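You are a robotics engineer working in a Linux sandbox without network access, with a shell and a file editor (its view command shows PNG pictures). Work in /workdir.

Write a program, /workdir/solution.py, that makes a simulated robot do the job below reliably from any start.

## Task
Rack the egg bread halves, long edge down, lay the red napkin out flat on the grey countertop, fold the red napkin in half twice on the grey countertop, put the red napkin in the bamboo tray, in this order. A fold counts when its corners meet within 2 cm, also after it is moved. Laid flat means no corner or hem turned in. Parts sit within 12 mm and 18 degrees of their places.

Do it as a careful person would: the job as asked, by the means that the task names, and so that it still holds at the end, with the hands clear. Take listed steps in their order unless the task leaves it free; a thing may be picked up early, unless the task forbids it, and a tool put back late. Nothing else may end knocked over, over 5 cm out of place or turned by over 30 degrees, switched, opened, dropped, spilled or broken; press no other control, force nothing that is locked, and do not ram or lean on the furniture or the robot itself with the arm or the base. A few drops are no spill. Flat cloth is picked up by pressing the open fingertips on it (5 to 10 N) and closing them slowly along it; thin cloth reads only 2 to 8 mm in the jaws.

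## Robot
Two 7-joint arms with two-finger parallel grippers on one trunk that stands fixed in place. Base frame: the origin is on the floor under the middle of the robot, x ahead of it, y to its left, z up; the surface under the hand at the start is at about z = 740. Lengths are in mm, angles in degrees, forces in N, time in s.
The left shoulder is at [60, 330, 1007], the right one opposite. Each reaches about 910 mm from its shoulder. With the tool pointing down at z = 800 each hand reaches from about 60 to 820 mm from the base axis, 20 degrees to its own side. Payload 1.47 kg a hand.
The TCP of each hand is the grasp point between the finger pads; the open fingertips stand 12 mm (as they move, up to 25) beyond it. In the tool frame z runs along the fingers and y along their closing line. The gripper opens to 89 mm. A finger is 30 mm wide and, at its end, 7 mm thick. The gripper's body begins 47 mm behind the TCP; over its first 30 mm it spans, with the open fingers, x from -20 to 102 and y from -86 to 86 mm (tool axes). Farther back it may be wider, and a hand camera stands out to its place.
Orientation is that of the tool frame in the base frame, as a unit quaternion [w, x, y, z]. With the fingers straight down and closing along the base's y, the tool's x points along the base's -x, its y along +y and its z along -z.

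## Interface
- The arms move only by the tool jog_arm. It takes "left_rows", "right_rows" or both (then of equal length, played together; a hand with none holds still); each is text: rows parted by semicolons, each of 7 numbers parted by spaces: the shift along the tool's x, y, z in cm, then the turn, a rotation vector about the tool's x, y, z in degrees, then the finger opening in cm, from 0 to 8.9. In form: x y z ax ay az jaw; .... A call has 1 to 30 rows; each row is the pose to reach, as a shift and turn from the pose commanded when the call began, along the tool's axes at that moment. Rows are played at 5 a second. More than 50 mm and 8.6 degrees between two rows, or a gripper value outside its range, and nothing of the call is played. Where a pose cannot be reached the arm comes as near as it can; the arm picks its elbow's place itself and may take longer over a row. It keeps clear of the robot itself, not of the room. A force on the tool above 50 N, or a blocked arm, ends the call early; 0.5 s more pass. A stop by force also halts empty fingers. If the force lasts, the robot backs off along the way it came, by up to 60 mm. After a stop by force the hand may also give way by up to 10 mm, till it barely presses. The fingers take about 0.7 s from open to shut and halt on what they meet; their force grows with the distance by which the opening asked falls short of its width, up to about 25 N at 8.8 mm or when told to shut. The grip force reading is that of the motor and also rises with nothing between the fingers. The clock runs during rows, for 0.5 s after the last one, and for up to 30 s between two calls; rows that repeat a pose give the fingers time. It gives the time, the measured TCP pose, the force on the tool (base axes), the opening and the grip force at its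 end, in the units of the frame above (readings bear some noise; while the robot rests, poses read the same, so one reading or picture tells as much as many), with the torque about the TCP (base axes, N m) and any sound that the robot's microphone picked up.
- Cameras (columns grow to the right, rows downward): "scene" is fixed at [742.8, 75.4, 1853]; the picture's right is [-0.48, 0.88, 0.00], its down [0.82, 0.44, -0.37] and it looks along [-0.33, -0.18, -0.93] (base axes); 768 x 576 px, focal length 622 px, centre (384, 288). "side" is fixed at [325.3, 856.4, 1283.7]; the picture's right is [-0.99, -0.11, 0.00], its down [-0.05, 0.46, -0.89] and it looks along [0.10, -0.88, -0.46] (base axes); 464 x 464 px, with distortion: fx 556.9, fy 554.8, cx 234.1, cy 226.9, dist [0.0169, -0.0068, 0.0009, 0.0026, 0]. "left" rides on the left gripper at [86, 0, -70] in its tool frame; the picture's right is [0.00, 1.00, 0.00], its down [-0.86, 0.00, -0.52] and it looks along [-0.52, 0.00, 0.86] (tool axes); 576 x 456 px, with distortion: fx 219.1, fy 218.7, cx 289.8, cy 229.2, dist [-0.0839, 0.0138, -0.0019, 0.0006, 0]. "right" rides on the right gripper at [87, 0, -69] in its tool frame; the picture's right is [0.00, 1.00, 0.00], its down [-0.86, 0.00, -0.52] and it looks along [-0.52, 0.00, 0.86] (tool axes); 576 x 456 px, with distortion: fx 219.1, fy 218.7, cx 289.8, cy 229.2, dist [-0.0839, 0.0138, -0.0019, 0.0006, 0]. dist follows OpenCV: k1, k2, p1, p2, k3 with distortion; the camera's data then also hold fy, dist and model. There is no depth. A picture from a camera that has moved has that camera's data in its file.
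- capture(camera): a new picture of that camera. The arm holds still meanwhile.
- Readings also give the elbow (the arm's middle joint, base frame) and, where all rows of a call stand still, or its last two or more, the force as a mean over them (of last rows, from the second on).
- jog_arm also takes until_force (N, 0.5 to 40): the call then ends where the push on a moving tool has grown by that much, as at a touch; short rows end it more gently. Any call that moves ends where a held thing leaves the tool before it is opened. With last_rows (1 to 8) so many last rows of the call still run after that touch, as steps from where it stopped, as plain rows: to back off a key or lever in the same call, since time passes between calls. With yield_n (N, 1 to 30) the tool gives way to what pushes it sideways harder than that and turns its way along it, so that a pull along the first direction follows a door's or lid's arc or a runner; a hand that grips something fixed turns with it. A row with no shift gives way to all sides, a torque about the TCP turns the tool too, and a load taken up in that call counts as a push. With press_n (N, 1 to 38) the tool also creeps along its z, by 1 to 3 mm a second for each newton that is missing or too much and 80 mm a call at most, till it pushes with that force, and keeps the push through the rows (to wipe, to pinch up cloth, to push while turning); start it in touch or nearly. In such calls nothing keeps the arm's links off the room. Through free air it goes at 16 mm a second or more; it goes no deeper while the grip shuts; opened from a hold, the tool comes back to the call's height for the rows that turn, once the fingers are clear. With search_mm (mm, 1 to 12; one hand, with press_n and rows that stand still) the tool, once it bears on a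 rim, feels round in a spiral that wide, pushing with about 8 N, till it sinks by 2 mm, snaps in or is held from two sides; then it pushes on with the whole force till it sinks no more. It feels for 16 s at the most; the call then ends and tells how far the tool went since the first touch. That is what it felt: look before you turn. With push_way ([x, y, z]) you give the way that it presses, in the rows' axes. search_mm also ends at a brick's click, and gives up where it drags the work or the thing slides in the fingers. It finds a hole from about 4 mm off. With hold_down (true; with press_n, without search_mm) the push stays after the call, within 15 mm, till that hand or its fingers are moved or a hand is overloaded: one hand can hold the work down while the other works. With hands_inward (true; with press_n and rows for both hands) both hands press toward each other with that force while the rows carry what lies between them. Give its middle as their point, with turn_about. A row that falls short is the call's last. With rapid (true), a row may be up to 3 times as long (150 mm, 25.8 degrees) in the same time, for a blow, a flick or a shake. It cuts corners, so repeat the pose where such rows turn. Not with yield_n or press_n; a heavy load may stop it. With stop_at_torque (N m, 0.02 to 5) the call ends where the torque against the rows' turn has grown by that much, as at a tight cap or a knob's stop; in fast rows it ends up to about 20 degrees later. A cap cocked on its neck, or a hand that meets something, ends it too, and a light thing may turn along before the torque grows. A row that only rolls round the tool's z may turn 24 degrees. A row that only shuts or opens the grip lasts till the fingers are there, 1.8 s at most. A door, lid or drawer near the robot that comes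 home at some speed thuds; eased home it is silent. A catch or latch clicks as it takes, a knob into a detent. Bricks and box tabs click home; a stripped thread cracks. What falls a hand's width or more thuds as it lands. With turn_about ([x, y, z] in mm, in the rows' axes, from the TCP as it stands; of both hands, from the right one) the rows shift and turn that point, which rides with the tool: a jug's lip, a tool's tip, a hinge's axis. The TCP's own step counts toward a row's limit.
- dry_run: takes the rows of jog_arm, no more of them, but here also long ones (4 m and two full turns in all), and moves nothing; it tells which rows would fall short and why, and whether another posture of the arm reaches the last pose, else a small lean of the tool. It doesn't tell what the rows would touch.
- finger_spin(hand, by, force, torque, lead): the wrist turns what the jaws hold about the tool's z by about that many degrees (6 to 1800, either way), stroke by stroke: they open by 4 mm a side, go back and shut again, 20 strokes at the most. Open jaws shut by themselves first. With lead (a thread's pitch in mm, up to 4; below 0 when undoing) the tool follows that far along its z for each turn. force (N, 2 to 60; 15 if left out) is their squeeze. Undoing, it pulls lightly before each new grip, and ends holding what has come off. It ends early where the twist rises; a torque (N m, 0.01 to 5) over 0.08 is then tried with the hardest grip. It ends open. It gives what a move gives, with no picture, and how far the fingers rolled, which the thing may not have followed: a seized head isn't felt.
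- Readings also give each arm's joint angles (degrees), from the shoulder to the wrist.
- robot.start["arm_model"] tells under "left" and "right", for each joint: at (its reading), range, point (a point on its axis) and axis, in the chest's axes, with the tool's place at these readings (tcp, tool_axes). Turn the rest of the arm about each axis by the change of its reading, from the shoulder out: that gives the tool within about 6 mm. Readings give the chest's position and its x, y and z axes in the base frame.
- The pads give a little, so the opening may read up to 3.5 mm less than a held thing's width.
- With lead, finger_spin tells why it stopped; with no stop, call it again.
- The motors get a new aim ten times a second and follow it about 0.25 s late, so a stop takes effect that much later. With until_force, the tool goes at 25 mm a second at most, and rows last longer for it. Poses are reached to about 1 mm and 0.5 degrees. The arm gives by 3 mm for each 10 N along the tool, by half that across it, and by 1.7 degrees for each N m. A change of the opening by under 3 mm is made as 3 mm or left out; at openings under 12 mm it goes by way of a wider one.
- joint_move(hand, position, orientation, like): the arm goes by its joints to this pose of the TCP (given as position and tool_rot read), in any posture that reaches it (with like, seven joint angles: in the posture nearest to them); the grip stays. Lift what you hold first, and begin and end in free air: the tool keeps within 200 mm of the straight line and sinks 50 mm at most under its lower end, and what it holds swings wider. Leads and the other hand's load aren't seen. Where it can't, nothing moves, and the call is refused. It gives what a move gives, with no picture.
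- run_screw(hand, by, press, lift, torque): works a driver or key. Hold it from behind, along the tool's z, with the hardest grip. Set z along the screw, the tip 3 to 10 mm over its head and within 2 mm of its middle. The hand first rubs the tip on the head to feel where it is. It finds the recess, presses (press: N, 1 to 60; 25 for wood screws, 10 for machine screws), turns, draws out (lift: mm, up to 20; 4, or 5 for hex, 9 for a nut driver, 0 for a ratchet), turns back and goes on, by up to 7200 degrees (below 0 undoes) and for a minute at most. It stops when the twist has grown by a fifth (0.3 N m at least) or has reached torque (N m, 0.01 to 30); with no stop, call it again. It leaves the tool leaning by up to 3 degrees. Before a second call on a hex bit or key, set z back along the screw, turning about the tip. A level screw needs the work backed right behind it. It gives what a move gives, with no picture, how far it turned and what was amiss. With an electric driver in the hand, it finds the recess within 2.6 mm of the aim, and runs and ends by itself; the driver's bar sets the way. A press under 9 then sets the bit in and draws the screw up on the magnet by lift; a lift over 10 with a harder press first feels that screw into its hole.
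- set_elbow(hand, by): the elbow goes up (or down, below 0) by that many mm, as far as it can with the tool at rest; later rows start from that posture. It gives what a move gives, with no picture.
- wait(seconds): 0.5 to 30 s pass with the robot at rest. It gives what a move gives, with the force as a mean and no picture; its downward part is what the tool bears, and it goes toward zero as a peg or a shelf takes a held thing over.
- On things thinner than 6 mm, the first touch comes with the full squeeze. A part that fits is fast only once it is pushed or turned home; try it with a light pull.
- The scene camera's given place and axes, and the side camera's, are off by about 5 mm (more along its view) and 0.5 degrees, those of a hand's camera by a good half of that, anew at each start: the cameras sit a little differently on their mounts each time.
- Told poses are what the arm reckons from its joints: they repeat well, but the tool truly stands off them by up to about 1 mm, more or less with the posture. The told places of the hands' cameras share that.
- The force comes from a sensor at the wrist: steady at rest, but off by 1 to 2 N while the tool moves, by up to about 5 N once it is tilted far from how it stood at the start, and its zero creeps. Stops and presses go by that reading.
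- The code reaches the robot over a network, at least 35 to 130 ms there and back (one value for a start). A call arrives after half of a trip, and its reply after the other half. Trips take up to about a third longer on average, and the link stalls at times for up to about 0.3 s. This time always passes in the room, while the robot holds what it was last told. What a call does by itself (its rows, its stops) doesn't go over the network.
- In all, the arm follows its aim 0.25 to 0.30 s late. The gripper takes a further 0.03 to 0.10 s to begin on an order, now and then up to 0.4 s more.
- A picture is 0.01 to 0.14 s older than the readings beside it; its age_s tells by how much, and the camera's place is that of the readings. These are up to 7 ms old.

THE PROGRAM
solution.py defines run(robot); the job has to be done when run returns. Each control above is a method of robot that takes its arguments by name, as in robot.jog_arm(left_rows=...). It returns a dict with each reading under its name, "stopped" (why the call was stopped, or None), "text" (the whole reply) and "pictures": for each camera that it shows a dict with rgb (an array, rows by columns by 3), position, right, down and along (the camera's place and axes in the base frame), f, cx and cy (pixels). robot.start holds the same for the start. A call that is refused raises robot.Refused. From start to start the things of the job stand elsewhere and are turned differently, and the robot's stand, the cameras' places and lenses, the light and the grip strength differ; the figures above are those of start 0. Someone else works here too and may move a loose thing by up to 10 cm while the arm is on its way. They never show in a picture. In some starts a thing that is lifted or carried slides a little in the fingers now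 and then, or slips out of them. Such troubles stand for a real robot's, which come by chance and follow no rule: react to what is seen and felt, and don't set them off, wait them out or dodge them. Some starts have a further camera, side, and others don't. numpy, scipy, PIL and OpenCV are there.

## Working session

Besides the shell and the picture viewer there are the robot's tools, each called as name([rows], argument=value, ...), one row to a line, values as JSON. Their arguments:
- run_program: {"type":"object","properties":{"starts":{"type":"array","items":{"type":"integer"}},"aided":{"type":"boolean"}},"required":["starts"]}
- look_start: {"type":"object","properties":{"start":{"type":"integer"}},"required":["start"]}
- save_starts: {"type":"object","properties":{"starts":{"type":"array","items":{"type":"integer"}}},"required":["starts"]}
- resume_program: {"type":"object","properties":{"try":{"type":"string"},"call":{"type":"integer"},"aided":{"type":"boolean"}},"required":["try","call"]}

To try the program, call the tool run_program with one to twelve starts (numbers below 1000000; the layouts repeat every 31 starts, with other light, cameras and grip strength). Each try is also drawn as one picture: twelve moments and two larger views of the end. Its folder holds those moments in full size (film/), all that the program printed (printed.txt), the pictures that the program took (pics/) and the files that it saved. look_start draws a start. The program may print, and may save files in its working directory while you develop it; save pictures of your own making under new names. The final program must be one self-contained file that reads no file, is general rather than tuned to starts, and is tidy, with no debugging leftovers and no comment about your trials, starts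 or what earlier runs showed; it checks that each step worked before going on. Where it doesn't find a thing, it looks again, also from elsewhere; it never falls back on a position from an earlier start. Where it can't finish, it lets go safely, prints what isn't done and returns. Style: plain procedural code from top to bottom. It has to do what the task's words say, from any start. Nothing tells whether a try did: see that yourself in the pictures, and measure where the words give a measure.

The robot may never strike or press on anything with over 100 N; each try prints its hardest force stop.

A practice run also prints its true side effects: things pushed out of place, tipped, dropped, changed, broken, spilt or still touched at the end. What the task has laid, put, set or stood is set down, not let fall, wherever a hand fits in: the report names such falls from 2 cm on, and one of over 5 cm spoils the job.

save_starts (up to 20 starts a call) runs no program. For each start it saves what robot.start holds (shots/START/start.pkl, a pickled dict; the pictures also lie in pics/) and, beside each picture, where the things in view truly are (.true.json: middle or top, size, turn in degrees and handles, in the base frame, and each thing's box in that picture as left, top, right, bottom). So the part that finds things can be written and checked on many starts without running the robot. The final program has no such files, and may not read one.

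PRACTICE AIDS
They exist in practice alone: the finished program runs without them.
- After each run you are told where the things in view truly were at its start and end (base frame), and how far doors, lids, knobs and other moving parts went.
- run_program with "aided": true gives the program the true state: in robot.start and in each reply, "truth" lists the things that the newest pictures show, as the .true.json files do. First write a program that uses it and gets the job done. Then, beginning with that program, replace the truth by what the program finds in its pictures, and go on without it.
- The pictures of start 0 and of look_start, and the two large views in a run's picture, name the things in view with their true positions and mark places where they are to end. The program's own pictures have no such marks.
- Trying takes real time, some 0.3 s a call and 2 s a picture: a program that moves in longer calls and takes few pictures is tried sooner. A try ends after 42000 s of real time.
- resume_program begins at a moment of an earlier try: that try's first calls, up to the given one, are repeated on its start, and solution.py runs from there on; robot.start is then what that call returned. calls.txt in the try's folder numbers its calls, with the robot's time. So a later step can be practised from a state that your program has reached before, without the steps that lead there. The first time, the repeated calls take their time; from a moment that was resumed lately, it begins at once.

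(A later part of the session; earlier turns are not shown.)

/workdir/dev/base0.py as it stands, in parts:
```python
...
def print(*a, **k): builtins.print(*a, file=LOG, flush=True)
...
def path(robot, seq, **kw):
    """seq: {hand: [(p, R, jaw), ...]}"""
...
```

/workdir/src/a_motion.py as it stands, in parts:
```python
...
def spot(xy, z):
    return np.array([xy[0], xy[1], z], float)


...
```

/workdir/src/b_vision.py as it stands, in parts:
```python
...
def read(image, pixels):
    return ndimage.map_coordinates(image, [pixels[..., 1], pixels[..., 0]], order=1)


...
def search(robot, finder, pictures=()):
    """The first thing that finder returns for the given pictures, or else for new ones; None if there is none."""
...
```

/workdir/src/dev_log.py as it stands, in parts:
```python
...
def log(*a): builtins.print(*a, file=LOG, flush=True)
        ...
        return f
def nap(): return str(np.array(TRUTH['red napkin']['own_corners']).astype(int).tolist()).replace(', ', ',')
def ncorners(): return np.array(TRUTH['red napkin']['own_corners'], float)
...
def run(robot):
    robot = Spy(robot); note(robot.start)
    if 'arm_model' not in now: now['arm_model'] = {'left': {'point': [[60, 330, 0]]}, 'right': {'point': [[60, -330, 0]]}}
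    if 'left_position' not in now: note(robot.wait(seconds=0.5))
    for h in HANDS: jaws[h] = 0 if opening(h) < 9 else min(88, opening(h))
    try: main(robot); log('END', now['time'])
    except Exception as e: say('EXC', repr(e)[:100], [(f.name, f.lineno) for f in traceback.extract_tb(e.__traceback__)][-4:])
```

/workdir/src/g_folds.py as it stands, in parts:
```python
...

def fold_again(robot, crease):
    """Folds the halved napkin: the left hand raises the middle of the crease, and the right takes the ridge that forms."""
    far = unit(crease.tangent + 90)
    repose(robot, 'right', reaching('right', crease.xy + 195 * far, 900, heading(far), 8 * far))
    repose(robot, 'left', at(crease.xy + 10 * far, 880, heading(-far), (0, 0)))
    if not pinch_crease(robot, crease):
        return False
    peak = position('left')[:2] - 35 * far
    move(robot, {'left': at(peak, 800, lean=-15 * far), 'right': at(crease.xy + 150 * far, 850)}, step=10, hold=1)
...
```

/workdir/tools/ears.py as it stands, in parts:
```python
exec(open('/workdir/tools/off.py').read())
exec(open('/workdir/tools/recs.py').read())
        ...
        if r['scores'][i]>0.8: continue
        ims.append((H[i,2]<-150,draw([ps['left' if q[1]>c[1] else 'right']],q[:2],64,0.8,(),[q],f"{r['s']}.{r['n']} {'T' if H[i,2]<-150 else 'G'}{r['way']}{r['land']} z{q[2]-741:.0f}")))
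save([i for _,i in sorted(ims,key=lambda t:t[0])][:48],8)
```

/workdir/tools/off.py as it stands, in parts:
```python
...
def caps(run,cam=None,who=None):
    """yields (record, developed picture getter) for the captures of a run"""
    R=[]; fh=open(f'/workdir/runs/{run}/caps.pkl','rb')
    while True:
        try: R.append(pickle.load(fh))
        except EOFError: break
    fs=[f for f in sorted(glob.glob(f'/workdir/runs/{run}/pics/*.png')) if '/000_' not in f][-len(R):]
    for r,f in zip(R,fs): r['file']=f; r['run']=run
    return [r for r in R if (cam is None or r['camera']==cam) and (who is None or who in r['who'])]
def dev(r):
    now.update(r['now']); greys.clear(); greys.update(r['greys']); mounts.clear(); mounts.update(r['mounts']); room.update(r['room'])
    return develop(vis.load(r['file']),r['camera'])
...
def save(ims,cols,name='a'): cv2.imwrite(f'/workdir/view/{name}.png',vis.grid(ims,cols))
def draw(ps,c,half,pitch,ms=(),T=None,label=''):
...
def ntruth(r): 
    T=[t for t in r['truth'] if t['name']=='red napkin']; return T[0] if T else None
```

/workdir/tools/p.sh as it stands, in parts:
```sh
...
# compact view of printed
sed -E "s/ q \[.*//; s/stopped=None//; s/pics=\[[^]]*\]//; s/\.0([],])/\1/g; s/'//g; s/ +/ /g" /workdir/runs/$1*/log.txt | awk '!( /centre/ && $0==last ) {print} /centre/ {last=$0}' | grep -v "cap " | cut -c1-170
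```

run_program(starts=[60,87,68,72,78,89,64,65,66,67,69,70], aided=true)

```text
start 60: the program ran to its end; ended at 642 s after 338 calls; force stops 0; side effects: none; picture: runs/033_start60/film.png
truly, at the start (base frame, mm): toast rack middle [740.0, -370.0, 761.0], turned -101.0 degrees; egg bread half middle [432.0, -150.0, 748.0], turned -111.0 degrees; egg bread half middle [524.0, -170.0, 748.0], turned -98.0 degrees; egg bread half middle [623.0, -180.0, 748.0], turned -78.0 degrees; egg bread half middle [868.0, -88.0, 748.0], turned -31.0 degrees; red napkin middle [600.0, 34.0, 756.0], its own corners [[563.0, 2.0, 740.0], [502.0, 58.0, 752.0], [596.0, 180.0, 741.0], [695.0, -21.0, 741.0]], 31% lying open; grey countertop top [698.0, 203.0, 740.0], turned 90.0 degrees; napkin tray top [501.0, -404.0, 745.0], turned -88.0 degrees; bamboo tray middle [501.0, -404.0, 755.0], turned -88.0 degrees
truly, at the end (base frame, mm): toast rack middle [740.0, -370.0, 761.0], turned -101.0 degrees; egg bread half middle [702.0, -362.0, 771.0], turned -102.0 degrees; egg bread half middle [729.0, -367.0, 771.0], turned -101.0 degrees; egg bread half middle [753.0, -370.0, 771.0], turned 78.0 degrees; egg bread half middle [779.0, -379.0, 771.0], turned 79.0 degrees; red napkin middle [505.0, -401.0, 748.0], its own corners [[423.0, -324.0, 753.0], [430.0, -320.0, 746.0], [422.0, -320.0, 746.0], [423.0, -330.0, 751.0]], 26% lying open; grey countertop top [698.0, 203.0, 740.0], turned 90.0 degrees; napkin tray top [501.0, -404.0, 745.0], turned -88.0 degrees; bamboo tray middle [501.0, -404.0, 755.0], turned -88.0 degrees
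  no pick
bread 0 217.3
  again [0.0]
  again [0.0]
flat 0.31 +1 0.56 -2 0.88 +1 0.78 -2 0.98 W 0.98 W 0.98 +2 0.99 [89, 85, 88, 81] (329, 741)
half 339 168 [0.8, 0.9] [4, 9]
  M [4.5] E 2.8
quarter [172. 169.] -8 (0.84, [-0.0, -2.0]) 18 [[1,4,6],[1,-12,0],[1,6,0],[-4,3,4]]
  edge 3.6 [2. 2.] 0.71
TRAY [8. 0.] 172 169 -1 0.98 true 13 [[-76,79,8],[-69,83,1],[-77,83,1],[-76,73,6]] [4. 3.] 759.0
Done.

start 87: the program ran to its end; ended at 434 s after 233 calls; force stops 0; side effects: none; picture: runs/033_start87/film.png
truly, at the start (base frame, mm): toast rack middle [585.0, -844.0, 761.0], turned 97.0 degrees; egg bread half middle [271.0, -542.0, 748.0], turned -81.0 degrees; egg bread half middle [351.0, -627.0, 748.0], turned -88.0 degrees; egg bread half middle [762.0, -501.0, 748.0], turned -46.0 degrees; egg bread half middle [536.0, -639.0, 748.0], turned 30.0 degrees; red napkin middle [470.0, -406.0, 757.0], its own corners [[414.0, -424.0, 741.0], [382.0, -362.0, 757.0], [480.0, -279.0, 741.0], [555.0, -511.0, 741.0]], 34% lying open; grey countertop top [548.0, -248.0, 740.0], turned 90.0 degrees; napkin tray top [328.0, -866.0, 745.0], turned -91.0 degrees; bamboo tray middle [328.0, -866.0, 755.0], turned -91.0 degrees
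truly, at the end (base frame, mm): toast rack middle [586.0, -844.0, 761.0], turned 97.0 degrees; egg bread half middle [624.0, -838.0, 771.0], turned -83.0 degrees; egg bread half middle [598.0, -842.0, 771.0], turned -83.0 degrees; egg bread half middle [548.0, -848.0, 771.0], turned -83.0 degrees; egg bread half middle [573.0, -844.0, 771.0], turned -83.0 degrees; red napkin middle [330.0, -865.0, 748.0], its own corners [[254.0, -779.0, 746.0], [248.0, -789.0, 747.0], [254.0, -783.0, 747.0], [252.0, -788.0, 749.0]], 25% lying open; grey countertop top [548.0, -248.0, 740.0], turned 90.0 degrees; napkin tray top [328.0, -866.0, 745.0], turned -91.0 degrees; bamboo tray middle [328.0, -866.0, 755.0], turned -91.0 degrees
bread 0 196.4
  one hand right [ 483. -314.]
flat 0.34 0.84 +2 0.98 [91, 91, 87, 88] (329, 744)
half 342 171 [0.9, 0.76] [4, 8]
  M [2.9] E 3.1
quarter [171. 171.] -10 (0.76, [-2.0, 2.0]) 12 [[2,-6,0],[-5,4,0],[1,2,1],[1,0,3]]
  edge 3.1 [-1.  0.] 0.58
TRAY [ 7. -3.] 170 170 -1 0.98 true 12 [[-76,81,1],[-82,71,2],[-76,77,2],[-78,72,4]] [2. 1.] 759.0
Done.

start 68: the program ran to its end; ended at 1945 s after 1001 calls; force stops 0; side effects: none; picture: runs/033_start68/film.png
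truly, at the start (base frame, mm): toast rack middle [694.0, -312.0, 761.0], turned 120.0 degrees; egg bread half middle [295.0, -9.0, 748.0], turned 20.0 degrees; egg bread half middle [312.0, -163.0, 748.0], turned -110.0 degrees; egg bread half middle [406.0, -141.0, 748.0], turned 106.0 degrees; egg bread half middle [604.0, -139.0, 748.0], turned -81.0 degrees; red napkin middle [477.0, 77.0, 753.0], its own corners [[436.0, 42.0, 741.0], [382.0, 112.0, 741.0], [465.0, 225.0, 741.0], [607.0, -10.0, 741.0]], 38% lying open; grey countertop top [548.0, 253.0, 740.0], turned 90.0 degrees; napkin tray top [329.0, -362.0, 745.0], turned -88.0 degrees; bamboo tray middle [329.0, -362.0, 755.0], turned -88.0 degrees
truly, at the end (base frame, mm): toast rack middle [694.0, -312.0, 761.0], turned 120.0 degrees; egg bread half middle [708.0, -306.0, 771.0], turned -61.0 degrees; egg bread half middle [660.0, -332.0, 771.0], turned 120.0 degrees; egg bread half middle [682.0, -317.0, 771.0], turned -61.0 degrees; egg bread half middle [726.0, -292.0, 771.0], turned 120.0 degrees; red napkin middle [522.0, 64.0, 742.0], its own corners [[684.0, -108.0, 741.0], [672.0, 165.0, 745.0], [359.0, 236.0, 742.0], [375.0, -86.0, 750.0]], 94% lying open; grey countertop top [548.0, 253.0, 740.0], turned 90.0 degrees; napkin tray top [329.0, -362.0, 745.0], turned -88.0 degrees; bamboo tray middle [329.0, -362.0, 755.0], turned -88.0 degrees
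  pick 0 44.5
bread 0 188.8
flat 0.38 +2 0.98 [91, 88, 88, 87] (329, 748)
half 341 171 [0.87, 0.9] [2, 6]
  M [2.9] E 2.9
quarter [182. 177.] -4 (0.68, [1.0, -6.0]) 25 [[-8,9,0],[-2,8,0],[11,-7,0],[-2,-9,0]]
  edge 2.0 [-6.  2.] 0.55
quarter [181. 184.] -4 (0.63, [2.0, -9.0]) 25 [[-7,9,0],[-2,8,0],[10,-10,0],[-2,-8,0]]
flat 0.27 -1 0.31 +2 0.45 -2 0.8 +2 0.98 [86, 84, 89, 86] (326, 741)
half 342 170 [0.9, 0.83] [8, 9]
  M [2.9] E 10.8
quarter [200. 186.] -7 [] 92 [[-15,22,1],[-37,4,-1],[2,3,0],[49,-29,0]]
flat 0.28 +1 0.36 -1 0.74 +2 0.97 [83, 86, 89, 80] (321, 747)
half 340 170 [0.81, 0.88] [8, 12]
  M [5.2, 3.2] E 2.9
quarter [178. 173.] -6 (0.78, [-2.0, -12.0]) 28 [[2,7,0],[-17,-2,0],[6,-7,0],[10,3,7]]
  edge 3.6 [-5. -1.] 0.55
  SHORT of start [161.5176022  138.04483004  51.3       ] stopped in row 2 (right hand): the arm was blocked (forearm on something outside); the commanded pose is now the measured one
  SHORT of end [-101.34105451   88.71109065  184.5       ] stopped in row 6 (right hand): the arm was blocked (forearm on something outside); the commanded pose is now the measured one
TRAY [-0. 48.] 164 102 0 0.78 true 77 [[-24,121,-2],[-12,126,-4],[11,147,-4],[-65,140,3]] [ 0. 85.] 793.0
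  again [0.0]
  again [0.0]
  again [1.3]
  again [0.0]
  again [0.0]
NOT flat 0.24 +0 0.44 -2 0.86 W 0.8 +2 0.87 -1 0.81 W 0.83 +1 0.85 +1 0.85 -1 0.77 +0 0.85 -1 0.89 +1 0.96 +1 0.82 +2 0.81 +1 0.85 -1 0.92 W 0.84 W 0.83 W 0.91 +2 0.96 +2 0.98 +2 0.98 +1 0.91 -1
Stopped: the napkin does not come to lie flat
Not done: lay the napkin flat; fold it twice and put it in the tray

start 72: the program ran to its end; ended at 504 s after 269 calls; force stops 0; side effects: none; picture: runs/033_start72/film.png
truly, at the start (base frame, mm): toast rack middle [804.0, -589.0, 761.0], turned 140.0 degrees; egg bread half middle [385.0, -418.0, 748.0], turned 98.0 degrees; egg bread half middle [464.0, -395.0, 748.0], turned -88.0 degrees; egg bread half middle [544.0, -447.0, 748.0], turned -75.0 degrees; egg bread half middle [775.0, -396.0, 748.0], turned 89.0 degrees; red napkin middle [585.0, -252.0, 754.0], its own corners [[555.0, -289.0, 741.0], [491.0, -232.0, 744.0], [554.0, -147.0, 741.0], [716.0, -321.0, 741.0]], 36% lying open; grey countertop top [648.0, -47.0, 740.0], turned 90.0 degrees; napkin tray top [450.0, -660.0, 745.0], turned -90.0 degrees; bamboo tray middle [450.0, -660.0, 755.0], turned -90.0 degrees
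truly, at the end (base frame, mm): toast rack middle [804.0, -589.0, 761.0], turned 140.0 degrees; egg bread half middle [780.0, -619.0, 771.0], turned 140.0 degrees; egg bread half middle [795.0, -596.0, 771.0], turned -40.0 degrees; egg bread half middle [813.0, -578.0, 771.0], turned -40.0 degrees; egg bread half middle [829.0, -561.0, 771.0], turned 141.0 degrees; red napkin middle [452.0, -658.0, 748.0], its own corners [[370.0, -582.0, 747.0], [371.0, -586.0, 750.0], [380.0, -571.0, 746.0], [368.0, -580.0, 746.0]], 27% lying open; grey countertop top [648.0, -47.0, 740.0], turned 90.0 degrees; napkin tray top [450.0, -660.0, 745.0], turned -90.0 degrees; bamboo tray middle [450.0, -660.0, 755.0], turned -90.0 degrees
bread 0 193.0
flat 0.36 +1 0.81 -2 0.86 W 0.86 W 0.83 +2 0.99 [89, 87, 91, 89] (329, 741)
half 340 171 [0.91, 0.87] [1, 4]
  M [2.7] E 2.7
quarter [175. 170.] -9 (0.8, [-6.0, -3.0]) 18 [[2,3,0],[0,1,4],[2,-10,0],[-4,7,0]]
  edge 3.5 [-3. -0.] 0.72
TRAY [ 6. -2.] 176 172 0 0.96 true 18 [[-78,77,2],[-78,73,5],[-68,88,1],[-80,79,1]] [2. 2.] 762.0
Done.

start 78: the program ran to its end; ended at 1328 s after 678 calls; force stops 8, the hardest at 68 N; side effects: none; picture: runs/033_start78/film.png
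truly, at the start (base frame, mm): toast rack middle [684.0, -419.0, 761.0], turned -52.0 degrees; egg bread half middle [257.0, -259.0, 748.0], turned -157.0 degrees; egg bread half middle [353.0, -221.0, 748.0], turned -92.0 degrees; egg bread half middle [436.0, -233.0, 748.0], turned -83.0 degrees; egg bread half middle [647.0, -223.0, 748.0], turned 65.0 degrees; red napkin middle [443.0, 0.0, 761.0], its own corners [[414.0, -40.0, 741.0], [382.0, 42.0, 789.0], [391.0, 67.0, 751.0], [532.0, -49.0, 741.0]], 24% lying open; grey countertop top [548.0, 153.0, 740.0], turned 90.0 degrees; napkin tray top [339.0, -452.0, 745.0], turned -84.0 degrees; bamboo tray middle [339.0, -452.0, 755.0], turned -84.0 degrees
truly, at the end (base frame, mm): toast rack middle [684.0, -419.0, 761.0], turned -52.0 degrees; egg bread half middle [653.0, -446.0, 771.0], turned 128.0 degrees; egg bread half middle [676.0, -429.0, 771.0], turned 128.0 degrees; egg bread half middle [696.0, -412.0, 771.0], turned 128.0 degrees; egg bread half middle [715.0, -395.0, 771.0], turned -53.0 degrees; red napkin middle [338.0, -450.0, 748.0], its own corners [[254.0, -372.0, 746.0], [254.0, -389.0, 750.0], [246.0, -381.0, 746.0], [248.0, -385.0, 746.0]], 26% lying open; grey countertop top [548.0, 153.0, 740.0], turned 90.0 degrees; napkin tray top [339.0, -452.0, 745.0], turned -84.0 degrees; bamboo tray middle [339.0, -452.0, 755.0], turned -84.0 degrees
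bread 0 191.1
flat 0.24 +1 0.88 -2 0.99 [88, 85, 88, 89] (330, 743)
half 340 168 [0.79, 0.89] [5, 8]
  NO AIM left []
flat 0.49 -2 0.5 -1 0.39 +2 0.97 +2 1.0 [91, 88, 88, 88] (332, 741)
half 340 170 [0.81, 0.89] [5, 5]
  M [5.6, 2.0, 2.3, 2.3, 2.0, 3.6] E 7.9
quarter [183. 183.] -3 (0.83, [-2.0, 0.0]) 41 [[10,11,0],[-11,11,1],[-5,5,2],[7,-26,0]]
  MOVED [-2.  0.] 0.4754696
quarter [185. 183.] -4 (0.82, [-2.0, 0.0]) 41 [[10,11,0],[-11,11,1],[-5,5,2],[7,-26,0]]
  again [0.0, 0.0]
  again [0.0, 0.0]
flat 0.27 +1 0.18 -0 0.35 +0 0.63 +0 0.62 -0 0.68 +1 0.94 -2 0.96 +1 0.98 -2 1.0 [87, 90, 87, 82] (327, 741)
half 336 171 [0.91, 0.77] [4, 7]
  M [2.9] E 2.3
quarter [173. 171.] -4 (0.74, [-0.0, -2.0]) 30 [[10,-13,0],[1,-5,1],[1,10,0],[-11,8,0]]
  edge 4.9 [ 1. -1.] 0.61
TRAY [ 2. -0.] 174 173 2 0.96 true 17 [[-77,87,1],[-79,70,5],[-86,78,1],[-84,74,1]] [-1.  2.] 764.0
Done.

start 89: the program ran to its end; ended at 381 s after 212 calls; force stops 0; side effects: none; picture: runs/033_start89/film.png
truly, at the start (base frame, mm): toast rack middle [844.0, -497.0, 761.0], turned 134.0 degrees; egg bread half middle [445.0, -182.0, 748.0], turned 87.0 degrees; egg bread half middle [498.0, -299.0, 748.0], turned -81.0 degrees; egg bread half middle [596.0, -243.0, 748.0], turned 173.0 degrees; egg bread half middle [756.0, -283.0, 748.0], turned -44.0 degrees; red napkin middle [619.0, -68.0, 755.0], its own corners [[583.0, -95.0, 741.0], [569.0, -81.0, 758.0], [579.0, 61.0, 741.0], [735.0, -115.0, 741.0]], 31% lying open; grey countertop top [698.0, 103.0, 740.0], turned 90.0 degrees; napkin tray top [516.0, -515.0, 745.0], turned -89.0 degrees; bamboo tray middle [516.0, -515.0, 755.0], turned -89.0 degrees
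truly, at the end (base frame, mm): toast rack middle [840.0, -500.0, 761.0], turned 135.0 degrees; egg bread half middle [814.0, -525.0, 771.0], turned -44.0 degrees; egg bread half middle [833.0, -507.0, 771.0], turned -45.0 degrees; egg bread half middle [850.0, -488.0, 771.0], turned 135.0 degrees; egg bread half middle [867.0, -474.0, 771.0], turned -44.0 degrees; red napkin middle [521.0, -512.0, 748.0], its own corners [[438.0, -433.0, 746.0], [434.0, -441.0, 747.0], [437.0, -436.0, 749.0], [444.0, -432.0, 746.0]], 27% lying open; grey countertop top [698.0, 103.0, 740.0], turned 90.0 degrees; napkin tray top [517.0, -515.0, 745.0], turned -89.0 degrees; bamboo tray middle [517.0, -515.0, 755.0], turned -89.0 degrees
  in 2 short 6 tilt 28 0
  in 3 short 11 tilt 34 0
bread 0 196.3
flat 0.31 +2 0.98 [89, 88, 92, 91] (331, 743)
half 338 168 [0.84, 0.9] [5, 9]
  M [4.8] E 2.9
quarter [174. 168.] -5 (0.82, [-2.0, -2.0]) 12 [[-1,2,0],[-2,4,1],[4,2,1],[0,-8,0]]
  edge 3.6 [-1. -3.] 0.78
TRAY [ 9. -1.] 173 173 2 0.96 true 13 [[-76,85,1],[-81,78,2],[-77,82,4],[-70,86,1]] [4. 3.] 759.0
Done.

start 64: the program ran to its end; ended at 2034 s after 1092 calls; force stops 0; side effects: none; picture: runs/033_start64/film.png
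truly, at the start (base frame, mm): toast rack middle [723.0, -414.0, 761.0], turned 27.0 degrees; egg bread half middle [360.0, -208.0, 748.0], turned 59.0 degrees; egg bread half middle [456.0, -247.0, 748.0], turned 84.0 degrees; egg bread half middle [708.0, -230.0, 748.0], turned -76.0 degrees; egg bread half middle [554.0, -209.0, 748.0], turned 19.0 degrees; red napkin middle [571.0, -47.0, 754.0], its own corners [[523.0, -76.0, 740.0], [475.0, -7.0, 741.0], [631.0, 27.0, 747.0], [643.0, -168.0, 741.0]], 36% lying open; grey countertop top [648.0, 153.0, 740.0], turned 90.0 degrees; napkin tray top [496.0, -434.0, 745.0], turned -86.0 degrees; bamboo tray middle [496.0, -434.0, 755.0], turned -86.0 degrees
truly, at the end (base frame, mm): toast rack middle [723.0, -413.0, 761.0], turned 27.0 degrees; egg bread half middle [705.0, -381.0, 771.0], turned 28.0 degrees; egg bread half middle [716.0, -401.0, 771.0], turned 28.0 degrees; egg bread half middle [741.0, -447.0, 771.0], turned 28.0 degrees; egg bread half middle [729.0, -425.0, 771.0], turned 27.0 degrees; red napkin middle [525.0, -12.0, 745.0], its own corners [[593.0, 63.0, 746.0], [622.0, 42.0, 741.0], [611.0, 65.0, 741.0], [606.0, 58.0, 742.0]], 25% lying open; grey countertop top [648.0, 153.0, 740.0], turned 90.0 degrees; napkin tray top [496.0, -434.0, 745.0], turned -86.0 degrees; bamboo tray middle [496.0, -434.0, 755.0], turned -86.0 degrees
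  in 2 short 33 tilt 0 0
bread 0 190.1
flat 0.36 +1 0.71 -2 0.98 [91, 86, 88, 86] (328, 742)
half 340 172 [0.85, 0.87] [2, 3]
  M [2.8] E 2.8
quarter [170. 187.] -9 (0.6, [-6.0, 6.0]) 29 [[2,11,0],[2,-8,3],[2,-15,1],[-7,13,0]]
flat 0.27 +1 0.23 +1 0.56 -2 0.93 +2 0.97 [87, 85, 86, 87] (329, 742)
half 340 169 [0.84, 0.88] [4, 4]
  M [2.0, 2.4, 2.8] E 4.4
quarter [172. 170.] -8 (0.84, [-4.0, -6.0]) 10 [[3,0,1],[-7,-1,0],[2,3,0],[3,-3,1]]
  MOVED [-3. -4.] 0.45043248
quarter [172. 170.] -8 (0.85, [-4.0, -6.0]) 10 [[3,0,1],[-7,-1,0],[2,3,0],[3,-3,1]]
  MOVED [-3. -4.] 0.45566872
quarter [172. 169.] -8 (0.84, [-3.0, -6.0]) 10 [[3,0,1],[-7,-1,0],[2,3,0],[3,-3,1]]
  MOVED [-3. -4.] 0.45430684
flat 0.25 +2 0.66 -1 0.67 +2 0.85 -2 0.91 W 0.98 [85, 80, 83, 82] (325, 742)
half 340 170 [0.8, 0.89] [3, 5]
  M [2.0, 2.4, 2.8] E 5.2
quarter [173. 169.] -5 (0.84, [-1.0, -10.0]) 15 [[4,0,0],[-10,1,0],[0,2,0],[4,-4,0]]
  edge 2.0 [-3.  1.] 0.54
quarter [173. 166.] -7 (0.87, [-0.0, -4.0]) 16 [[4,1,0],[-10,1,0],[0,2,0],[5,-5,0]]
  edge 3.6 [0. 0.] 0.54
TRAY [ -1. -18.] 183 177 13 0.9 true 42 [[-87,52,1],[-91,43,1],[-91,50,1],[-104,14,10]] [ -0. -14.] 776.0
flat 0.29 +0 0.38 -0 0.55 +0 0.71 -0 0.67 +1 0.72 +2 0.74 -2 0.82 +2 0.96 -2 0.98 [88, 87, 86, 85] (326, 744)
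half 342 170 [0.64, 0.89] [4, 10]
  M [2.0, 2.8] E 3.2
quarter [185. 172.] -6 (0.62, [3.0, -11.0]) 26 [[-3,9,4],[-2,-7,0],[12,-11,0],[-6,8,0]]
flat 0.27 +2 0.3 -1 0.32 +1 0.78 -2 0.94 W 0.95 +2 0.97 [83, 87, 86, 79] (327, 743)
half 342 170 [0.74, 0.87] [5, 7]
  M [2.0, 2.8] E 3.2
quarter [177. 173.] -3 (0.57, [-6.0, -0.0]) 36 [[-15,6,5],[14,-15,0],[3,8,0],[-2,1,1]]
  MOVED [-4. -3.] 0.37330255
quarter [177. 173.] -3 (0.58, [-6.0, -0.0]) 36 [[-15,6,5],[14,-15,0],[3,8,0],[-2,1,1]]
  MOVED [-3. -3.] 0.3689637
quarter [177. 173.] -4 (0.58, [-6.0, 0.0]) 36 [[-15,6,5],[14,-15,0],[3,8,0],[-2,1,1]]
  MOVED [-3.  7.] 0.34839505
Not done: fold it twice and put it in the tray

start 65: the program ran to its end; ended at 450 s after 262 calls; force stops 0; side effects: none; picture: runs/033_start65/film.png
truly, at the start (base frame, mm): toast rack middle [643.0, -430.0, 761.0], turned 127.0 degrees; egg bread half middle [313.0, -189.0, 748.0], turned -99.0 degrees; egg bread half middle [408.0, -181.0, 748.0], turned -85.0 degrees; egg bread half middle [527.0, -209.0, 748.0], turned -68.0 degrees; egg bread half middle [773.0, -177.0, 748.0], turned -26.0 degrees; red napkin middle [534.0, -13.0, 755.0], its own corners [[507.0, -57.0, 741.0], [440.0, -12.0, 755.0], [468.0, 52.0, 741.0], [662.0, -64.0, 741.0]], 30% lying open; grey countertop top [598.0, 203.0, 740.0], turned 90.0 degrees; napkin tray top [420.0, -406.0, 745.0], turned -88.0 degrees; bamboo tray middle [420.0, -406.0, 755.0], turned -88.0 degrees
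truly, at the end (base frame, mm): toast rack middle [642.0, -430.0, 761.0], turned 127.0 degrees; egg bread half middle [611.0, -454.0, 771.0], turned -53.0 degrees; egg bread half middle [635.0, -438.0, 771.0], turned -53.0 degrees; egg bread half middle [654.0, -420.0, 771.0], turned 127.0 degrees; egg bread half middle [673.0, -407.0, 771.0], turned -54.0 degrees; red napkin middle [419.0, -402.0, 747.0], its own corners [[334.0, -327.0, 747.0], [332.0, -331.0, 747.0], [337.0, -326.0, 749.0], [342.0, -322.0, 746.0]], 27% lying open; grey countertop top [598.0, 203.0, 740.0], turned 90.0 degrees; napkin tray top [420.0, -406.0, 745.0], turned -88.0 degrees; bamboo tray middle [420.0, -406.0, 755.0], turned -88.0 degrees
  pick 0 44.8
  in 3 short 30 tilt 0 0
bread 0 197.0
flat 0.3 +1 0.94 +2 0.98 [89, 87, 87, 86] (331, 749)
half 338 170 [0.88, 0.88] [2, 5]
  M [2.1, 1.5, 2.9] E 2.9
quarter [172. 172.] -2 (0.78, [-1.0, -6.0]) 14 [[-2,2,1],[0,5,2],[2,2,3],[0,-9,0]]
  edge 3.6 [0. 0.] 0.7
TRAY [3. 0.] 173 170 1 0.96 true 13 [[-83,77,2],[-85,73,2],[-79,78,4],[-74,82,1]] [-1.  4.] 759.0
Done.

start 66: the program ran to its end; ended at 1603 s after 799 calls; force stops 1, the hardest at 52 N; side effects: none; picture: runs/033_start66/film.png
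truly, at the start (base frame, mm): toast rack middle [690.0, -426.0, 761.0], turned -7.0 degrees; egg bread half middle [413.0, -158.0, 748.0], turned 2.0 degrees; egg bread half middle [326.0, -59.0, 748.0], turned 105.0 degrees; egg bread half middle [700.0, -228.0, 748.0], turned 6.0 degrees; egg bread half middle [559.0, -234.0, 748.0], turned 115.0 degrees; red napkin middle [524.0, 42.0, 755.0], its own corners [[500.0, -5.0, 741.0], [424.0, 37.0, 741.0], [461.0, 136.0, 741.0], [643.0, 17.0, 741.0]], 33% lying open; grey countertop top [598.0, 203.0, 740.0], turned 90.0 degrees; napkin tray top [438.0, -413.0, 745.0], turned -89.0 degrees; bamboo tray middle [438.0, -413.0, 755.0], turned -89.0 degrees
truly, at the end (base frame, mm): toast rack middle [690.0, -426.0, 761.0], turned -7.0 degrees; egg bread half middle [692.0, -414.0, 771.0], turned -8.0 degrees; egg bread half middle [694.0, -387.0, 771.0], turned -8.0 degrees; egg bread half middle [684.0, -467.0, 771.0], turned -7.0 degrees; egg bread half middle [690.0, -440.0, 771.0], turned 173.0 degrees; red napkin middle [439.0, -408.0, 748.0], its own corners [[357.0, -339.0, 747.0], [355.0, -334.0, 755.0], [359.0, -331.0, 756.0], [363.0, -327.0, 747.0]], 27% lying open; grey countertop top [598.0, 203.0, 740.0], turned 90.0 degrees; napkin tray top [438.0, -413.0, 745.0], turned -89.0 degrees; bamboo tray middle [438.0, -413.0, 755.0], turned -89.0 degrees
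bread 0 191.8
flat 0.33 +1 0.82 -2 0.98 [88, 80, 85, 88] (322, 745)
half 342 172 [0.78, 0.73] [9, 12]
  M [2.0, 4.0] E 3.2
quarter [176. 176.] -3 (0.73, [-1.0, -4.0]) 19 [[-3,7,2],[0,5,2],[6,-9,6],[-4,-4,0]]
  edge 5.2 [-2.  3.] 0.6
TRAY [ -9. -23.] 182 169 11 0.85 true 83 [[-101,40,6],[-102,35,6],[-89,-35,38],[-98,39,5]] [ -8. -19.] 783.0
  again [0.8]
  again [0.8]
  again [0.0]
  again [0.8]
flat 0.27 +1 0.54 -1 0.76 +1 0.76 -2 0.29 +1 0.39 -0 0.45 +1 0.77 +2 0.95 -2 0.97 W 0.92 +2 1.0 [91, 86, 88, 86] (331, 744)
half 338 171 [0.76, 0.89] [5, 6]
  M [4.0] E 12.8
quarter [196. 184.] -2 [] 52 [[19,-12,0],[-13,5,0],[-21,21,3],[16,-13,0]]
  again [0.0]
flat 0.28 +1 0.59 -1 0.64 +2 0.77 +2 0.77 +2 0.79 -2 0.99 W 0.95 +2 0.98 [82, 86, 90, 86] (325, 745)
half 338 171 [0.88, 0.88] [4, 7]
  M [4.8] E 2.8
quarter [175. 170.] -8 (0.78, [-3.0, -4.0]) 13 [[-6,3,1],[1,2,9],[2,0,11],[2,-6,1]]
  edge 3.5 [-1. -0.] 0.72
TRAY [4. 2.] 172 168 0 0.98 true 13 [[-80,74,2],[-82,79,10],[-78,82,11],[-74,86,2]] [1. 5.] 763.0
Done.

start 67: the program ran to its end; ended at 1166 s after 634 calls; force stops 0; side effects: none; picture: runs/033_start67/film.png
truly, at the start (base frame, mm): toast rack middle [615.0, -469.0, 761.0], turned 153.0 degrees; egg bread half middle [290.0, -273.0, 748.0], turned -6.0 degrees; egg bread half middle [304.0, -159.0, 748.0], turned -178.0 degrees; egg bread half middle [506.0, -292.0, 748.0], turned -176.0 degrees; egg bread half middle [687.0, -312.0, 748.0], turned 112.0 degrees; red napkin middle [478.0, -71.0, 757.0], its own corners [[436.0, -106.0, 741.0], [381.0, -45.0, 750.0], [435.0, 17.0, 741.0], [585.0, -149.0, 741.0]], 32% lying open; grey countertop top [548.0, 153.0, 740.0], turned 90.0 degrees; napkin tray top [369.0, -458.0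, 745.0], turned -91.0 degrees; bamboo tray middle [369.0, -458.0, 755.0], turned -91.0 degrees
truly, at the end (base frame, mm): toast rack middle [615.0, -469.0, 761.0], turned 153.0 degrees; egg bread half middle [596.0, -503.0, 771.0], turned 153.0 degrees; egg bread half middle [609.0, -482.0, 771.0], turned 153.0 degrees; egg bread half middle [622.0, -457.0, 771.0], turned 153.0 degrees; egg bread half middle [632.0, -435.0, 771.0], turned 153.0 degrees; red napkin middle [370.0, -457.0, 748.0], its own corners [[290.0, -378.0, 748.0], [290.0, -375.0, 746.0], [295.0, -374.0, 746.0], [289.0, -384.0, 750.0]], 27% lying open; grey countertop top [548.0, 153.0, 740.0], turned 90.0 degrees; napkin tray top [369.0, -458.0, 745.0], turned -91.0 degrees; bamboo tray middle [369.0, -458.0, 755.0], turned -91.0 degrees
  pick 0 45.2
  in 1 short 35 tilt 0 0
  in 1 short 34 tilt 0 0
  in 2 short 34 tilt 0 0
  in 2 short 34 tilt 0 0
bread 0 205.2
flat 0.32 +2 0.95 -2 0.99 [88, 87, 78, 87] (329, 741)
half 338 168 [0.85, 0.85] [2, 3]
  M [3.2] E 11.6
quarter [235. 219.] -9 [] 148 [[-49,-12,0],[-48,56,0],[32,-5,0],[65,-39,0]]
flat 0.33 +2 0.23 -1 0.39 +2 0.95 -2 0.94 +2 0.98 [89, 86, 88, 86] (328, 743)
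half 338 170 [0.87, 0.87] [4, 4]
  M [2.0, 2.3, 9.9, 2.9] E 12.8
quarter [170. 173.] -7 (0.69, [-4.0, 2.0]) 28 [[10,-5,0],[-4,-5,6],[-17,2,5],[10,7,0]]
  edge 1.2 [ 1. -3.] 0.55
quarter [169. 176.] -7 (0.7, [-2.0, 0.0]) 30 [[11,-5,0],[-5,-3,6],[-17,3,5],[12,6,0]]
  edge 0.9 [0. 0.] 0.64
quarter [169. 177.] -8 (0.69, [-2.0, 0.0]) 29 [[11,-5,0],[-5,-3,6],[-17,3,4],[11,6,0]]
  edge 0.9 [2. 0.] 0.58
flat 0.26 +1 0.5 -1 0.58 +2 0.96 +2 0.98 [89, 85, 90, 88] (328, 742)
half 339 170 [0.88, 0.86] [4, 6]
  M [2.9] E 2.9
quarter [175. 168.] -10 (0.76, [-1.0, -6.0]) 16 [[4,5,1],[-4,5,0],[-3,-9,0],[3,0,4]]
  edge 3.5 [-2. -2.] 0.72
TRAY [ 6. -3.] 172 171 1 0.97 true 12 [[-81,78,3],[-81,81,1],[-76,82,1],[-82,72,5]] [1. 1.] 761.0
Done.

start 69: the program ran to its end; ended at 561 s after 313 calls; force stops 0; side effects: none; picture: runs/033_start69/film.png
truly, at the start (base frame, mm): toast rack middle [823.0, -426.0, 761.0], turned 41.0 degrees; egg bread half middle [359.0, -239.0, 748.0], turned -83.0 degrees; egg bread half middle [472.0, -265.0, 748.0], turned -86.0 degrees; egg bread half middle [754.0, -176.0, 748.0], turned 57.0 degrees; egg bread half middle [576.0, -264.0, 748.0], turned -101.0 degrees; red napkin middle [531.0, -44.0, 757.0], its own corners [[488.0, -86.0, 741.0], [437.0, 0.0, 755.0], [553.0, 21.0, 741.0], [614.0, -151.0, 741.0]], 33% lying open; grey countertop top [648.0, 153.0, 740.0], turned 90.0 degrees; napkin tray top [458.0, -453.0, 745.0], turned -90.0 degrees; bamboo tray middle [458.0, -453.0, 755.0], turned -90.0 degrees
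truly, at the end (base frame, mm): toast rack middle [790.0, -369.0, 761.0], turned 51.0 degrees; egg bread half middle [760.0, -344.0, 771.0], turned -130.0 degrees; egg bread half middle [783.0, -361.0, 771.0], turned -129.0 degrees; egg bread half middle [821.0, -395.0, 771.0], turned 51.0 degrees; egg bread half middle [803.0, -378.0, 771.0], turned -129.0 degrees; red napkin middle [460.0, -450.0, 748.0], its own corners [[386.0, -362.0, 746.0], [381.0, -374.0, 747.0], [384.0, -368.0, 747.0], [380.0, -373.0, 750.0]], 27% lying open; grey countertop top [648.0, 153.0, 740.0], turned 90.0 degrees; napkin tray top [459.0, -453.0, 745.0], turned -90.0 degrees; bamboo tray middle [459.0, -453.0, 755.0], turned -90.0 degrees
  in 3 short 73 tilt 36 0
  in 3 short 60 tilt 36 0
  in 3 short 34 tilt 36 0
TRUTHMOVE toast rack [823.0, -426.0, 761.0] 41.0 [790.0, -369.0, 761.0] 51.0 185.7
bread 0 222.8
  again [0.7]
flat 0.33 +1 0.64 +1 0.77 -2 0.97 +2 0.99 [86, 89, 89, 85] (332, 741)
half 338 172 [0.89, 0.86] [3, 7]
  M [4.1] E 3.3
quarter [171. 173.] -8 (0.74, [-3.0, -4.0]) 12 [[4,-6,0],[-5,2,0],[1,4,1],[0,2,4]]
  edge 3.3 [ 3. -2.] 0.71
TRAY [ 5. -2.] 174 172 -2 0.97 true 13 [[-74,87,1],[-79,75,2],[-76,81,2],[-80,76,5]] [1. 3.] 760.0
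Done.

start 70: the program ran to its end; ended at 1237 s after 626 calls; force stops 0; side effects: none; picture: runs/033_start70/film.png
truly, at the start (base frame, mm): toast rack middle [612.0, -381.0, 761.0], turned -178.0 degrees; egg bread half middle [331.0, -206.0, 748.0], turned 166.0 degrees; egg bread half middle [459.0, -200.0, 748.0], turned -136.0 degrees; egg bread half middle [738.0, -155.0, 748.0], turned 156.0 degrees; egg bread half middle [580.0, -207.0, 748.0], turned 5.0 degrees; red napkin middle [557.0, 8.0, 757.0], its own corners [[520.0, -33.0, 740.0], [456.0, 17.0, 741.0], [509.0, 130.0, 741.0], [670.0, -21.0, 741.0]], 30% lying open; grey countertop top [598.0, 203.0, 740.0], turned 90.0 degrees; napkin tray top [397.0, -398.0, 745.0], turned -94.0 degrees; bamboo tray middle [397.0, -398.0, 755.0], turned -94.0 degrees
truly, at the end (base frame, mm): toast rack middle [612.0, -381.0, 761.0], turned -178.0 degrees; egg bread half middle [607.0, -341.0, 771.0], turned -177.0 degrees; egg bread half middle [612.0, -367.0, 771.0], turned -178.0 degrees; egg bread half middle [614.0, -422.0, 771.0], turned -177.0 degrees; egg bread half middle [613.0, -394.0, 771.0], turned 3.0 degrees; red napkin middle [517.0, 75.0, 742.0], its own corners [[377.0, 209.0, 772.0], [683.0, 243.0, 743.0], [684.0, -95.0, 741.0], [361.0, -78.0, 751.0]], 96% lying open; grey countertop top [598.0, 203.0, 740.0], turned 90.0 degrees; napkin tray top [397.0, -398.0, 745.0], turned -94.0 degrees; bamboo tray middle [397.0, -398.0, 755.0], turned -94.0 degrees
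  pick 4 45.6
bread 0 185.3
NOT flat 0.3 -1 0.38 +1 0.8 -2 0.94 W 0.94 +2 0.94 +2 0.96 +2 0.95 +2 0.94 +2 0.95 +2 0.95 +2 0.95 +2 0.96 +2 0.95 +2 0.96 +2 0.96 +2 0.95 +2 0.95 +2 0.95 +2 0.95 +2 0.95 +2 0.95 +2 0.95 +2 0.94 +2
Stopped: the napkin does not come to lie flat
Not done: lay the napkin flat; fold it twice and put it in the tray
```

```bash
cd /workdir; cat > /tmp/ridge.py <<'E'
exec(open('/workdir/tools/off.py').read())
import re
ims=[]
for d in sorted(glob.glob('/workdir/runs/033_start*')):
    run=os.path.basename(d); L=open(d+'/log.txt').read().split('\n')
    for r in caps(run,cam='right',who='fold_again'):
        i=[k for k,l in enumerate(L) if l.startswith(f"{r['n']} ")][0]
        rest='\n'.join(L[i:i+40]); m=re.search(r'M (\[.*?\]) E ([\d.]+)',rest); q=re.search(r'quarter .*? (\d+) \[\[',rest)
        im=cv2.imread(r['file'])[40:340,130:450].copy()
        cv2.putText(im,f"{run[9:]} M{m.group(1).strip('[]').split(',')[-1]} E{m.group(2)} s{q.group(1)}",(4,18),0,0.6,(255,255,0),2)
        ims.append((int(q.group(1)),cv2.resize(im,None,fx=.82,fy=.82,interpolation=cv2.INTER_AREA)))
        print(run[9:],r['n'],m.group(1),m.group(2),q.group(1),(np.array(ntruth(r)['own_corners'])-spot(r['now']['left_position'],741)).astype(int).tolist())
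save([im for _,im in sorted(ims,key=lambda t:t[0])],6)
E
python3 /tmp/ridge.py
```

```text
60 299 [4.5] 2.8 18 [[165, 131, 3], [156, -137, 1], [154, -142, 0], [158, 127, 1]]
64 193 [2.8] 2.8 29 [[159, 134, 0], [159, 129, 1], [156, -132, 1], [156, -134, 0]]
64 352 [2.0, 2.4, 2.8] 4.4 10 [[149, 145, 1], [147, -146, 0], [145, -149, 0], [148, 144, 0]]
64 547 [2.0, 2.4, 2.8] 5.2 15 [[149, 141, 0], [139, -149, 1], [136, -151, 0], [151, 138, 0]]
64 854 [2.0, 2.8] 3.2 26 [[160, 133, 3], [155, -133, 2], [155, -143, 0], [161, 130, 0]]
64 1040 [2.0, 2.8] 3.2 36 [[149, 127, 4], [150, -145, 2], [148, -149, 0], [150, 127, 0]]
65 223 [2.1, 1.5, 2.9] 2.9 14 [[142, -150, 0], [165, 122, 0], [166, 125, 1], [144, -149, 1]]
66 202 [2.0, 4.0] 3.2 19 [[148, -151, 0], [160, 143, 0], [160, 134, 5], [146, -145, 1]]
66 546 [4.0] 12.8 52 [[162, 133, 1], [156, -138, 3], [155, -141, 0], [160, 128, 0]]
66 759 [4.8] 2.8 13 [[149, -139, 0], [159, 132, 4], [161, 131, 7], [155, -142, 0]]
67 214 [3.2] 11.6 148 [[158, -139, 0], [162, 135, 0], [160, 132, 1], [158, -134, 1]]
67 411 [2.0, 2.3, 9.9, 2.9] 12.8 28 [[133, -154, 1], [153, 117, 0], [150, 118, 0], [134, -161, 0]]
67 595 [2.9] 2.9 16 [[158, 135, 0], [155, -139, 1], [158, -138, 2], [160, 131, 3]]
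68 178 [2.9] 2.9 25 [[154, -142, 0], [159, 135, 0], [163, 136, 1], [156, -140, 1]]
68 344 [2.9] 10.8 92 [[157, 133, 0], [152, -130, 0], [154, -138, 1], [162, 128, 0]]
68 470 [5.2, 3.2] 2.9 28 [[157, 122, 0], [155, -137, 6], [163, -134, 7], [165, 127, 7]]
69 274 [4.1] 3.3 12 [[159, -138, 0], [154, -135, 0], [158, 134, 0], [158, 133, 3]]
72 230 [2.7] 2.7 18 [[158, 132, 0], [158, 130, 1], [162, -131, 1], [160, -130, 0]]
78 368 [5.6, 2.0, 2.3, 2.3, 2.0, 3.6] 7.9 41 [[139, -159, 0], [149, 128, 0], [151, 129, 1], [141, -150, 4]]
78 637 [2.9] 2.3 30 [[156, -140, 0], [155, 131, 0], [154, 138, 0], [153, -139, 0]]
87 193 [2.9] 3.1 12 [[161, -132, 3], [156, -127, 0], [164, 125, 0], [166, 121, 1]]
89 172 [4.8] 2.9 12 [[154, -141, 0], [162, 127, 0], [165, 134, 1], [156, -137, 2]]
```

View /workdir/view/a.png

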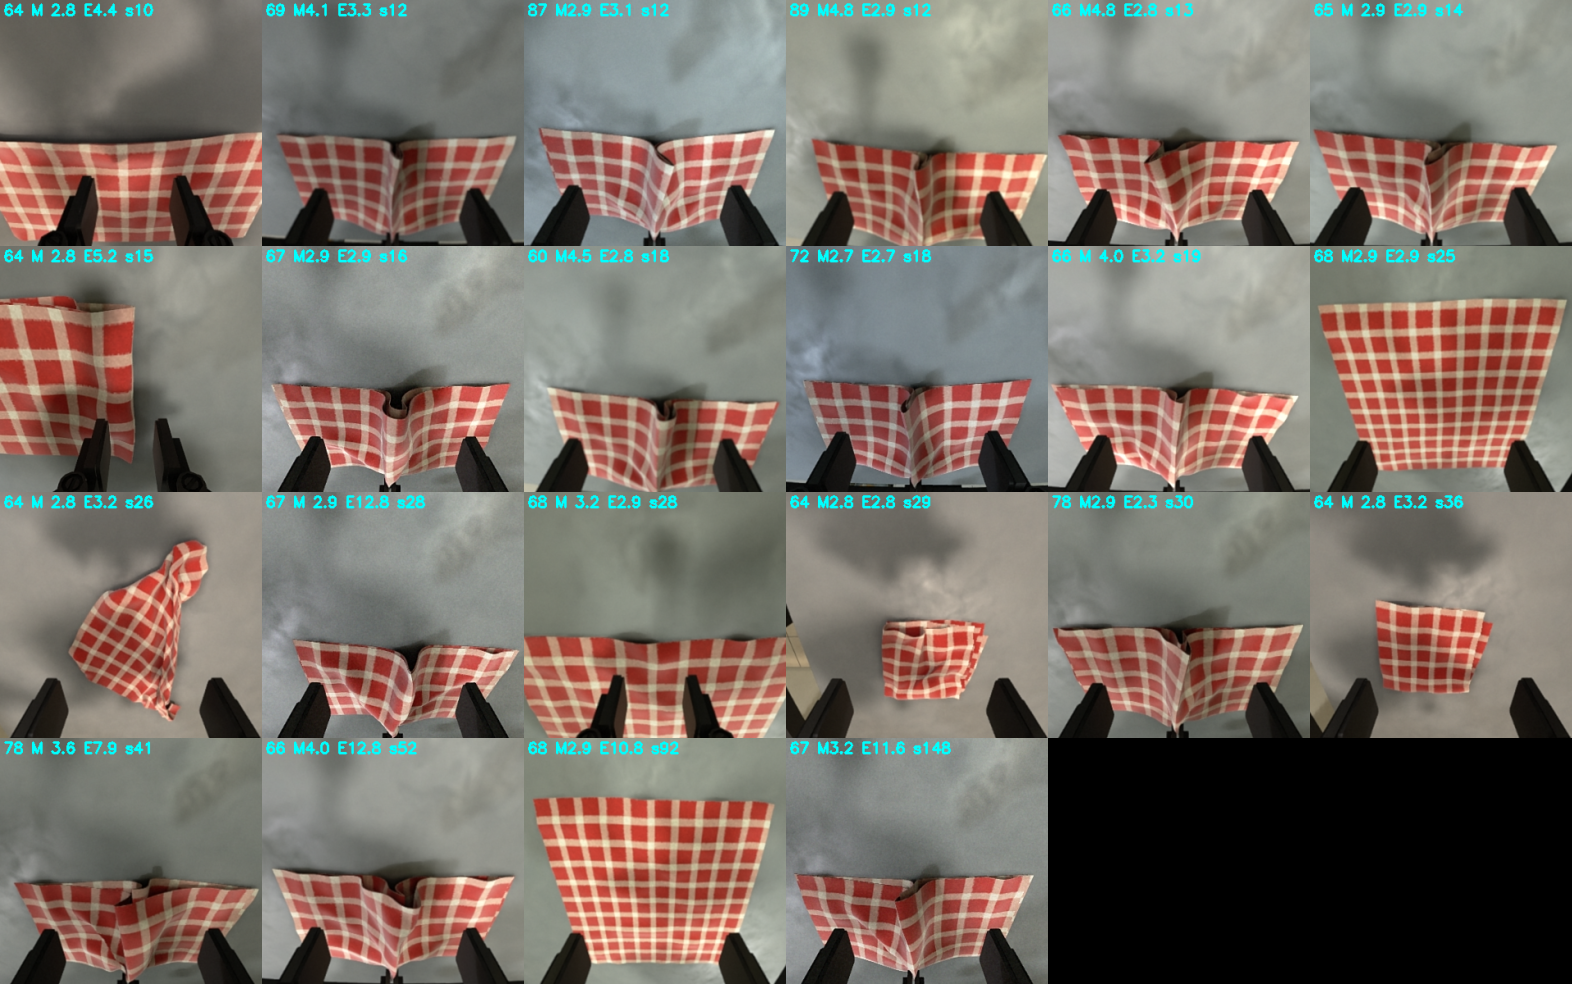

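```bash
cd /workdir; ls runs/033_start64/pics | sort -n | tr '\n' ' ' | cut -c1-600; echo; ls runs/033_start64/pics/*.png | wc -l; grep -c " cap " runs/033_start64/log.txt; ls runs/033_start64/pics | sort -n | tail -4; grep " cap " runs/033_start64/log.txt | head -5 | cut -c1-80;  ls runs/033_start68/pics/*.png | wc -l; grep -c " cap " runs/033_start68/log.txt; df -h /workdir | tail -1; du -sh runs
```

```text
000_left.json 000_left.png 000_right.json 000_right.png 000_scene.json 000_scene.png 000_side.json 000_side.png 005_right.json 005_right.png 010_right.json 010_right.png 033_right.json 033_right.png 039_right.json 039_right.png 044_right.json 044_right.png 067_right.json 067_right.png 073_right.json 073_right.png 078_right.json 078_right.png 100_right.json 100_right.png 105_right.json 105_right.png 111_right.json 111_right.png 116_right.json 116_right.png 137_right.json 137_right.png 143_right.json 143_right.png 144_scene.json 144_scene.png 149_left.json 149_left.png 150_right.json 150_right.p

161
157
1149_right.json
1149_right.png
1154_right.json
1154_right.png
4 75s t=None inspect_rack cap camera=right nap [[523,-76,740],[475,-7,741],[631,
8 94s t=None pick_bread cap camera=right nap [[523,-76,740],[475,-7,741],[631,27
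26 218s t=None stand_in cap camera=right nap [[523,-76,740],[475,-7,741],[631,27
31 254s t=None let_stand cap camera=right nap [[523,-76,740],[475,-7,741],[631,2
35 280s t=None pick_bread cap camera=right nap [[523,-76,740],[475,-7,741],[631,
134
130
/dev/vda        252G  4.1G   78G   6% /
2.5G	runs
```

```bash
cd /workdir; python3 - <<'E'
s=open('tools/off.py').read()
s=s.replace("fs=[f for f in sorted(glob.glob(f'/workdir/runs/{run}/pics/*.png')) if '/000_' not in f][-len(R):]","fs=[f for f in sorted(glob.glob(f'/workdir/runs/{run}/pics/*.png'),key=lambda f:int(os.path.basename(f).split('_')[0])) if '/000_' not in f][-len(R):]")
open('tools/off.py','w').write(s)
E
cat > /tmp/ridge2.py <<'E'
exec(open('/workdir/tools/off.py').read())
import re
ims=[]
for d in sorted(glob.glob('/workdir/runs/033_start*')):
    run=os.path.basename(d); L=open(d+'/log.txt').read().split('\n'); A=caps(run)
    for k,r in enumerate(A):
        if not (r['camera']=='right' and r['who']=='fold_again'): continue
        i=[k for k,l in enumerate(L) if l.startswith(f"{r['n']} ")][0]
        rest='\n'.join(L[i:i+40]); m=re.search(r'M (\[.*?\]) E ([\d.]+)',rest); q=re.search(r'quarter .*? (\d+) \[\[',rest)
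        s=int(q.group(1))
        if not (s in (10,14,18) or 20<s<37): continue
        a=cv2.imread(r['file'])[150:340,195:385]; a=cv2.resize(a,(260,260),interpolation=cv2.INTER_CUBIC)
        cv2.putText(a,f"{run[9:]} M{m.group(1).strip('[]').split(',')[-1]} E{m.group(2)} s{s}",(4,18),0,0.6,(255,255,0),2)
        l,rr=A[k+1],A[k+2]; T=ntruth(l); c=np.array(T['centre'][:2])
        b=draw([dev(rr)],c,110,220/260,T=T['own_corners'])[:260,:260]
        ims.append((s,np.hstack([a,b])))
save([im for _,im in sorted(ims,key=lambda t:t[0])],3)
E
python3 /tmp/ridge2.py
```

```text
(no output)
```

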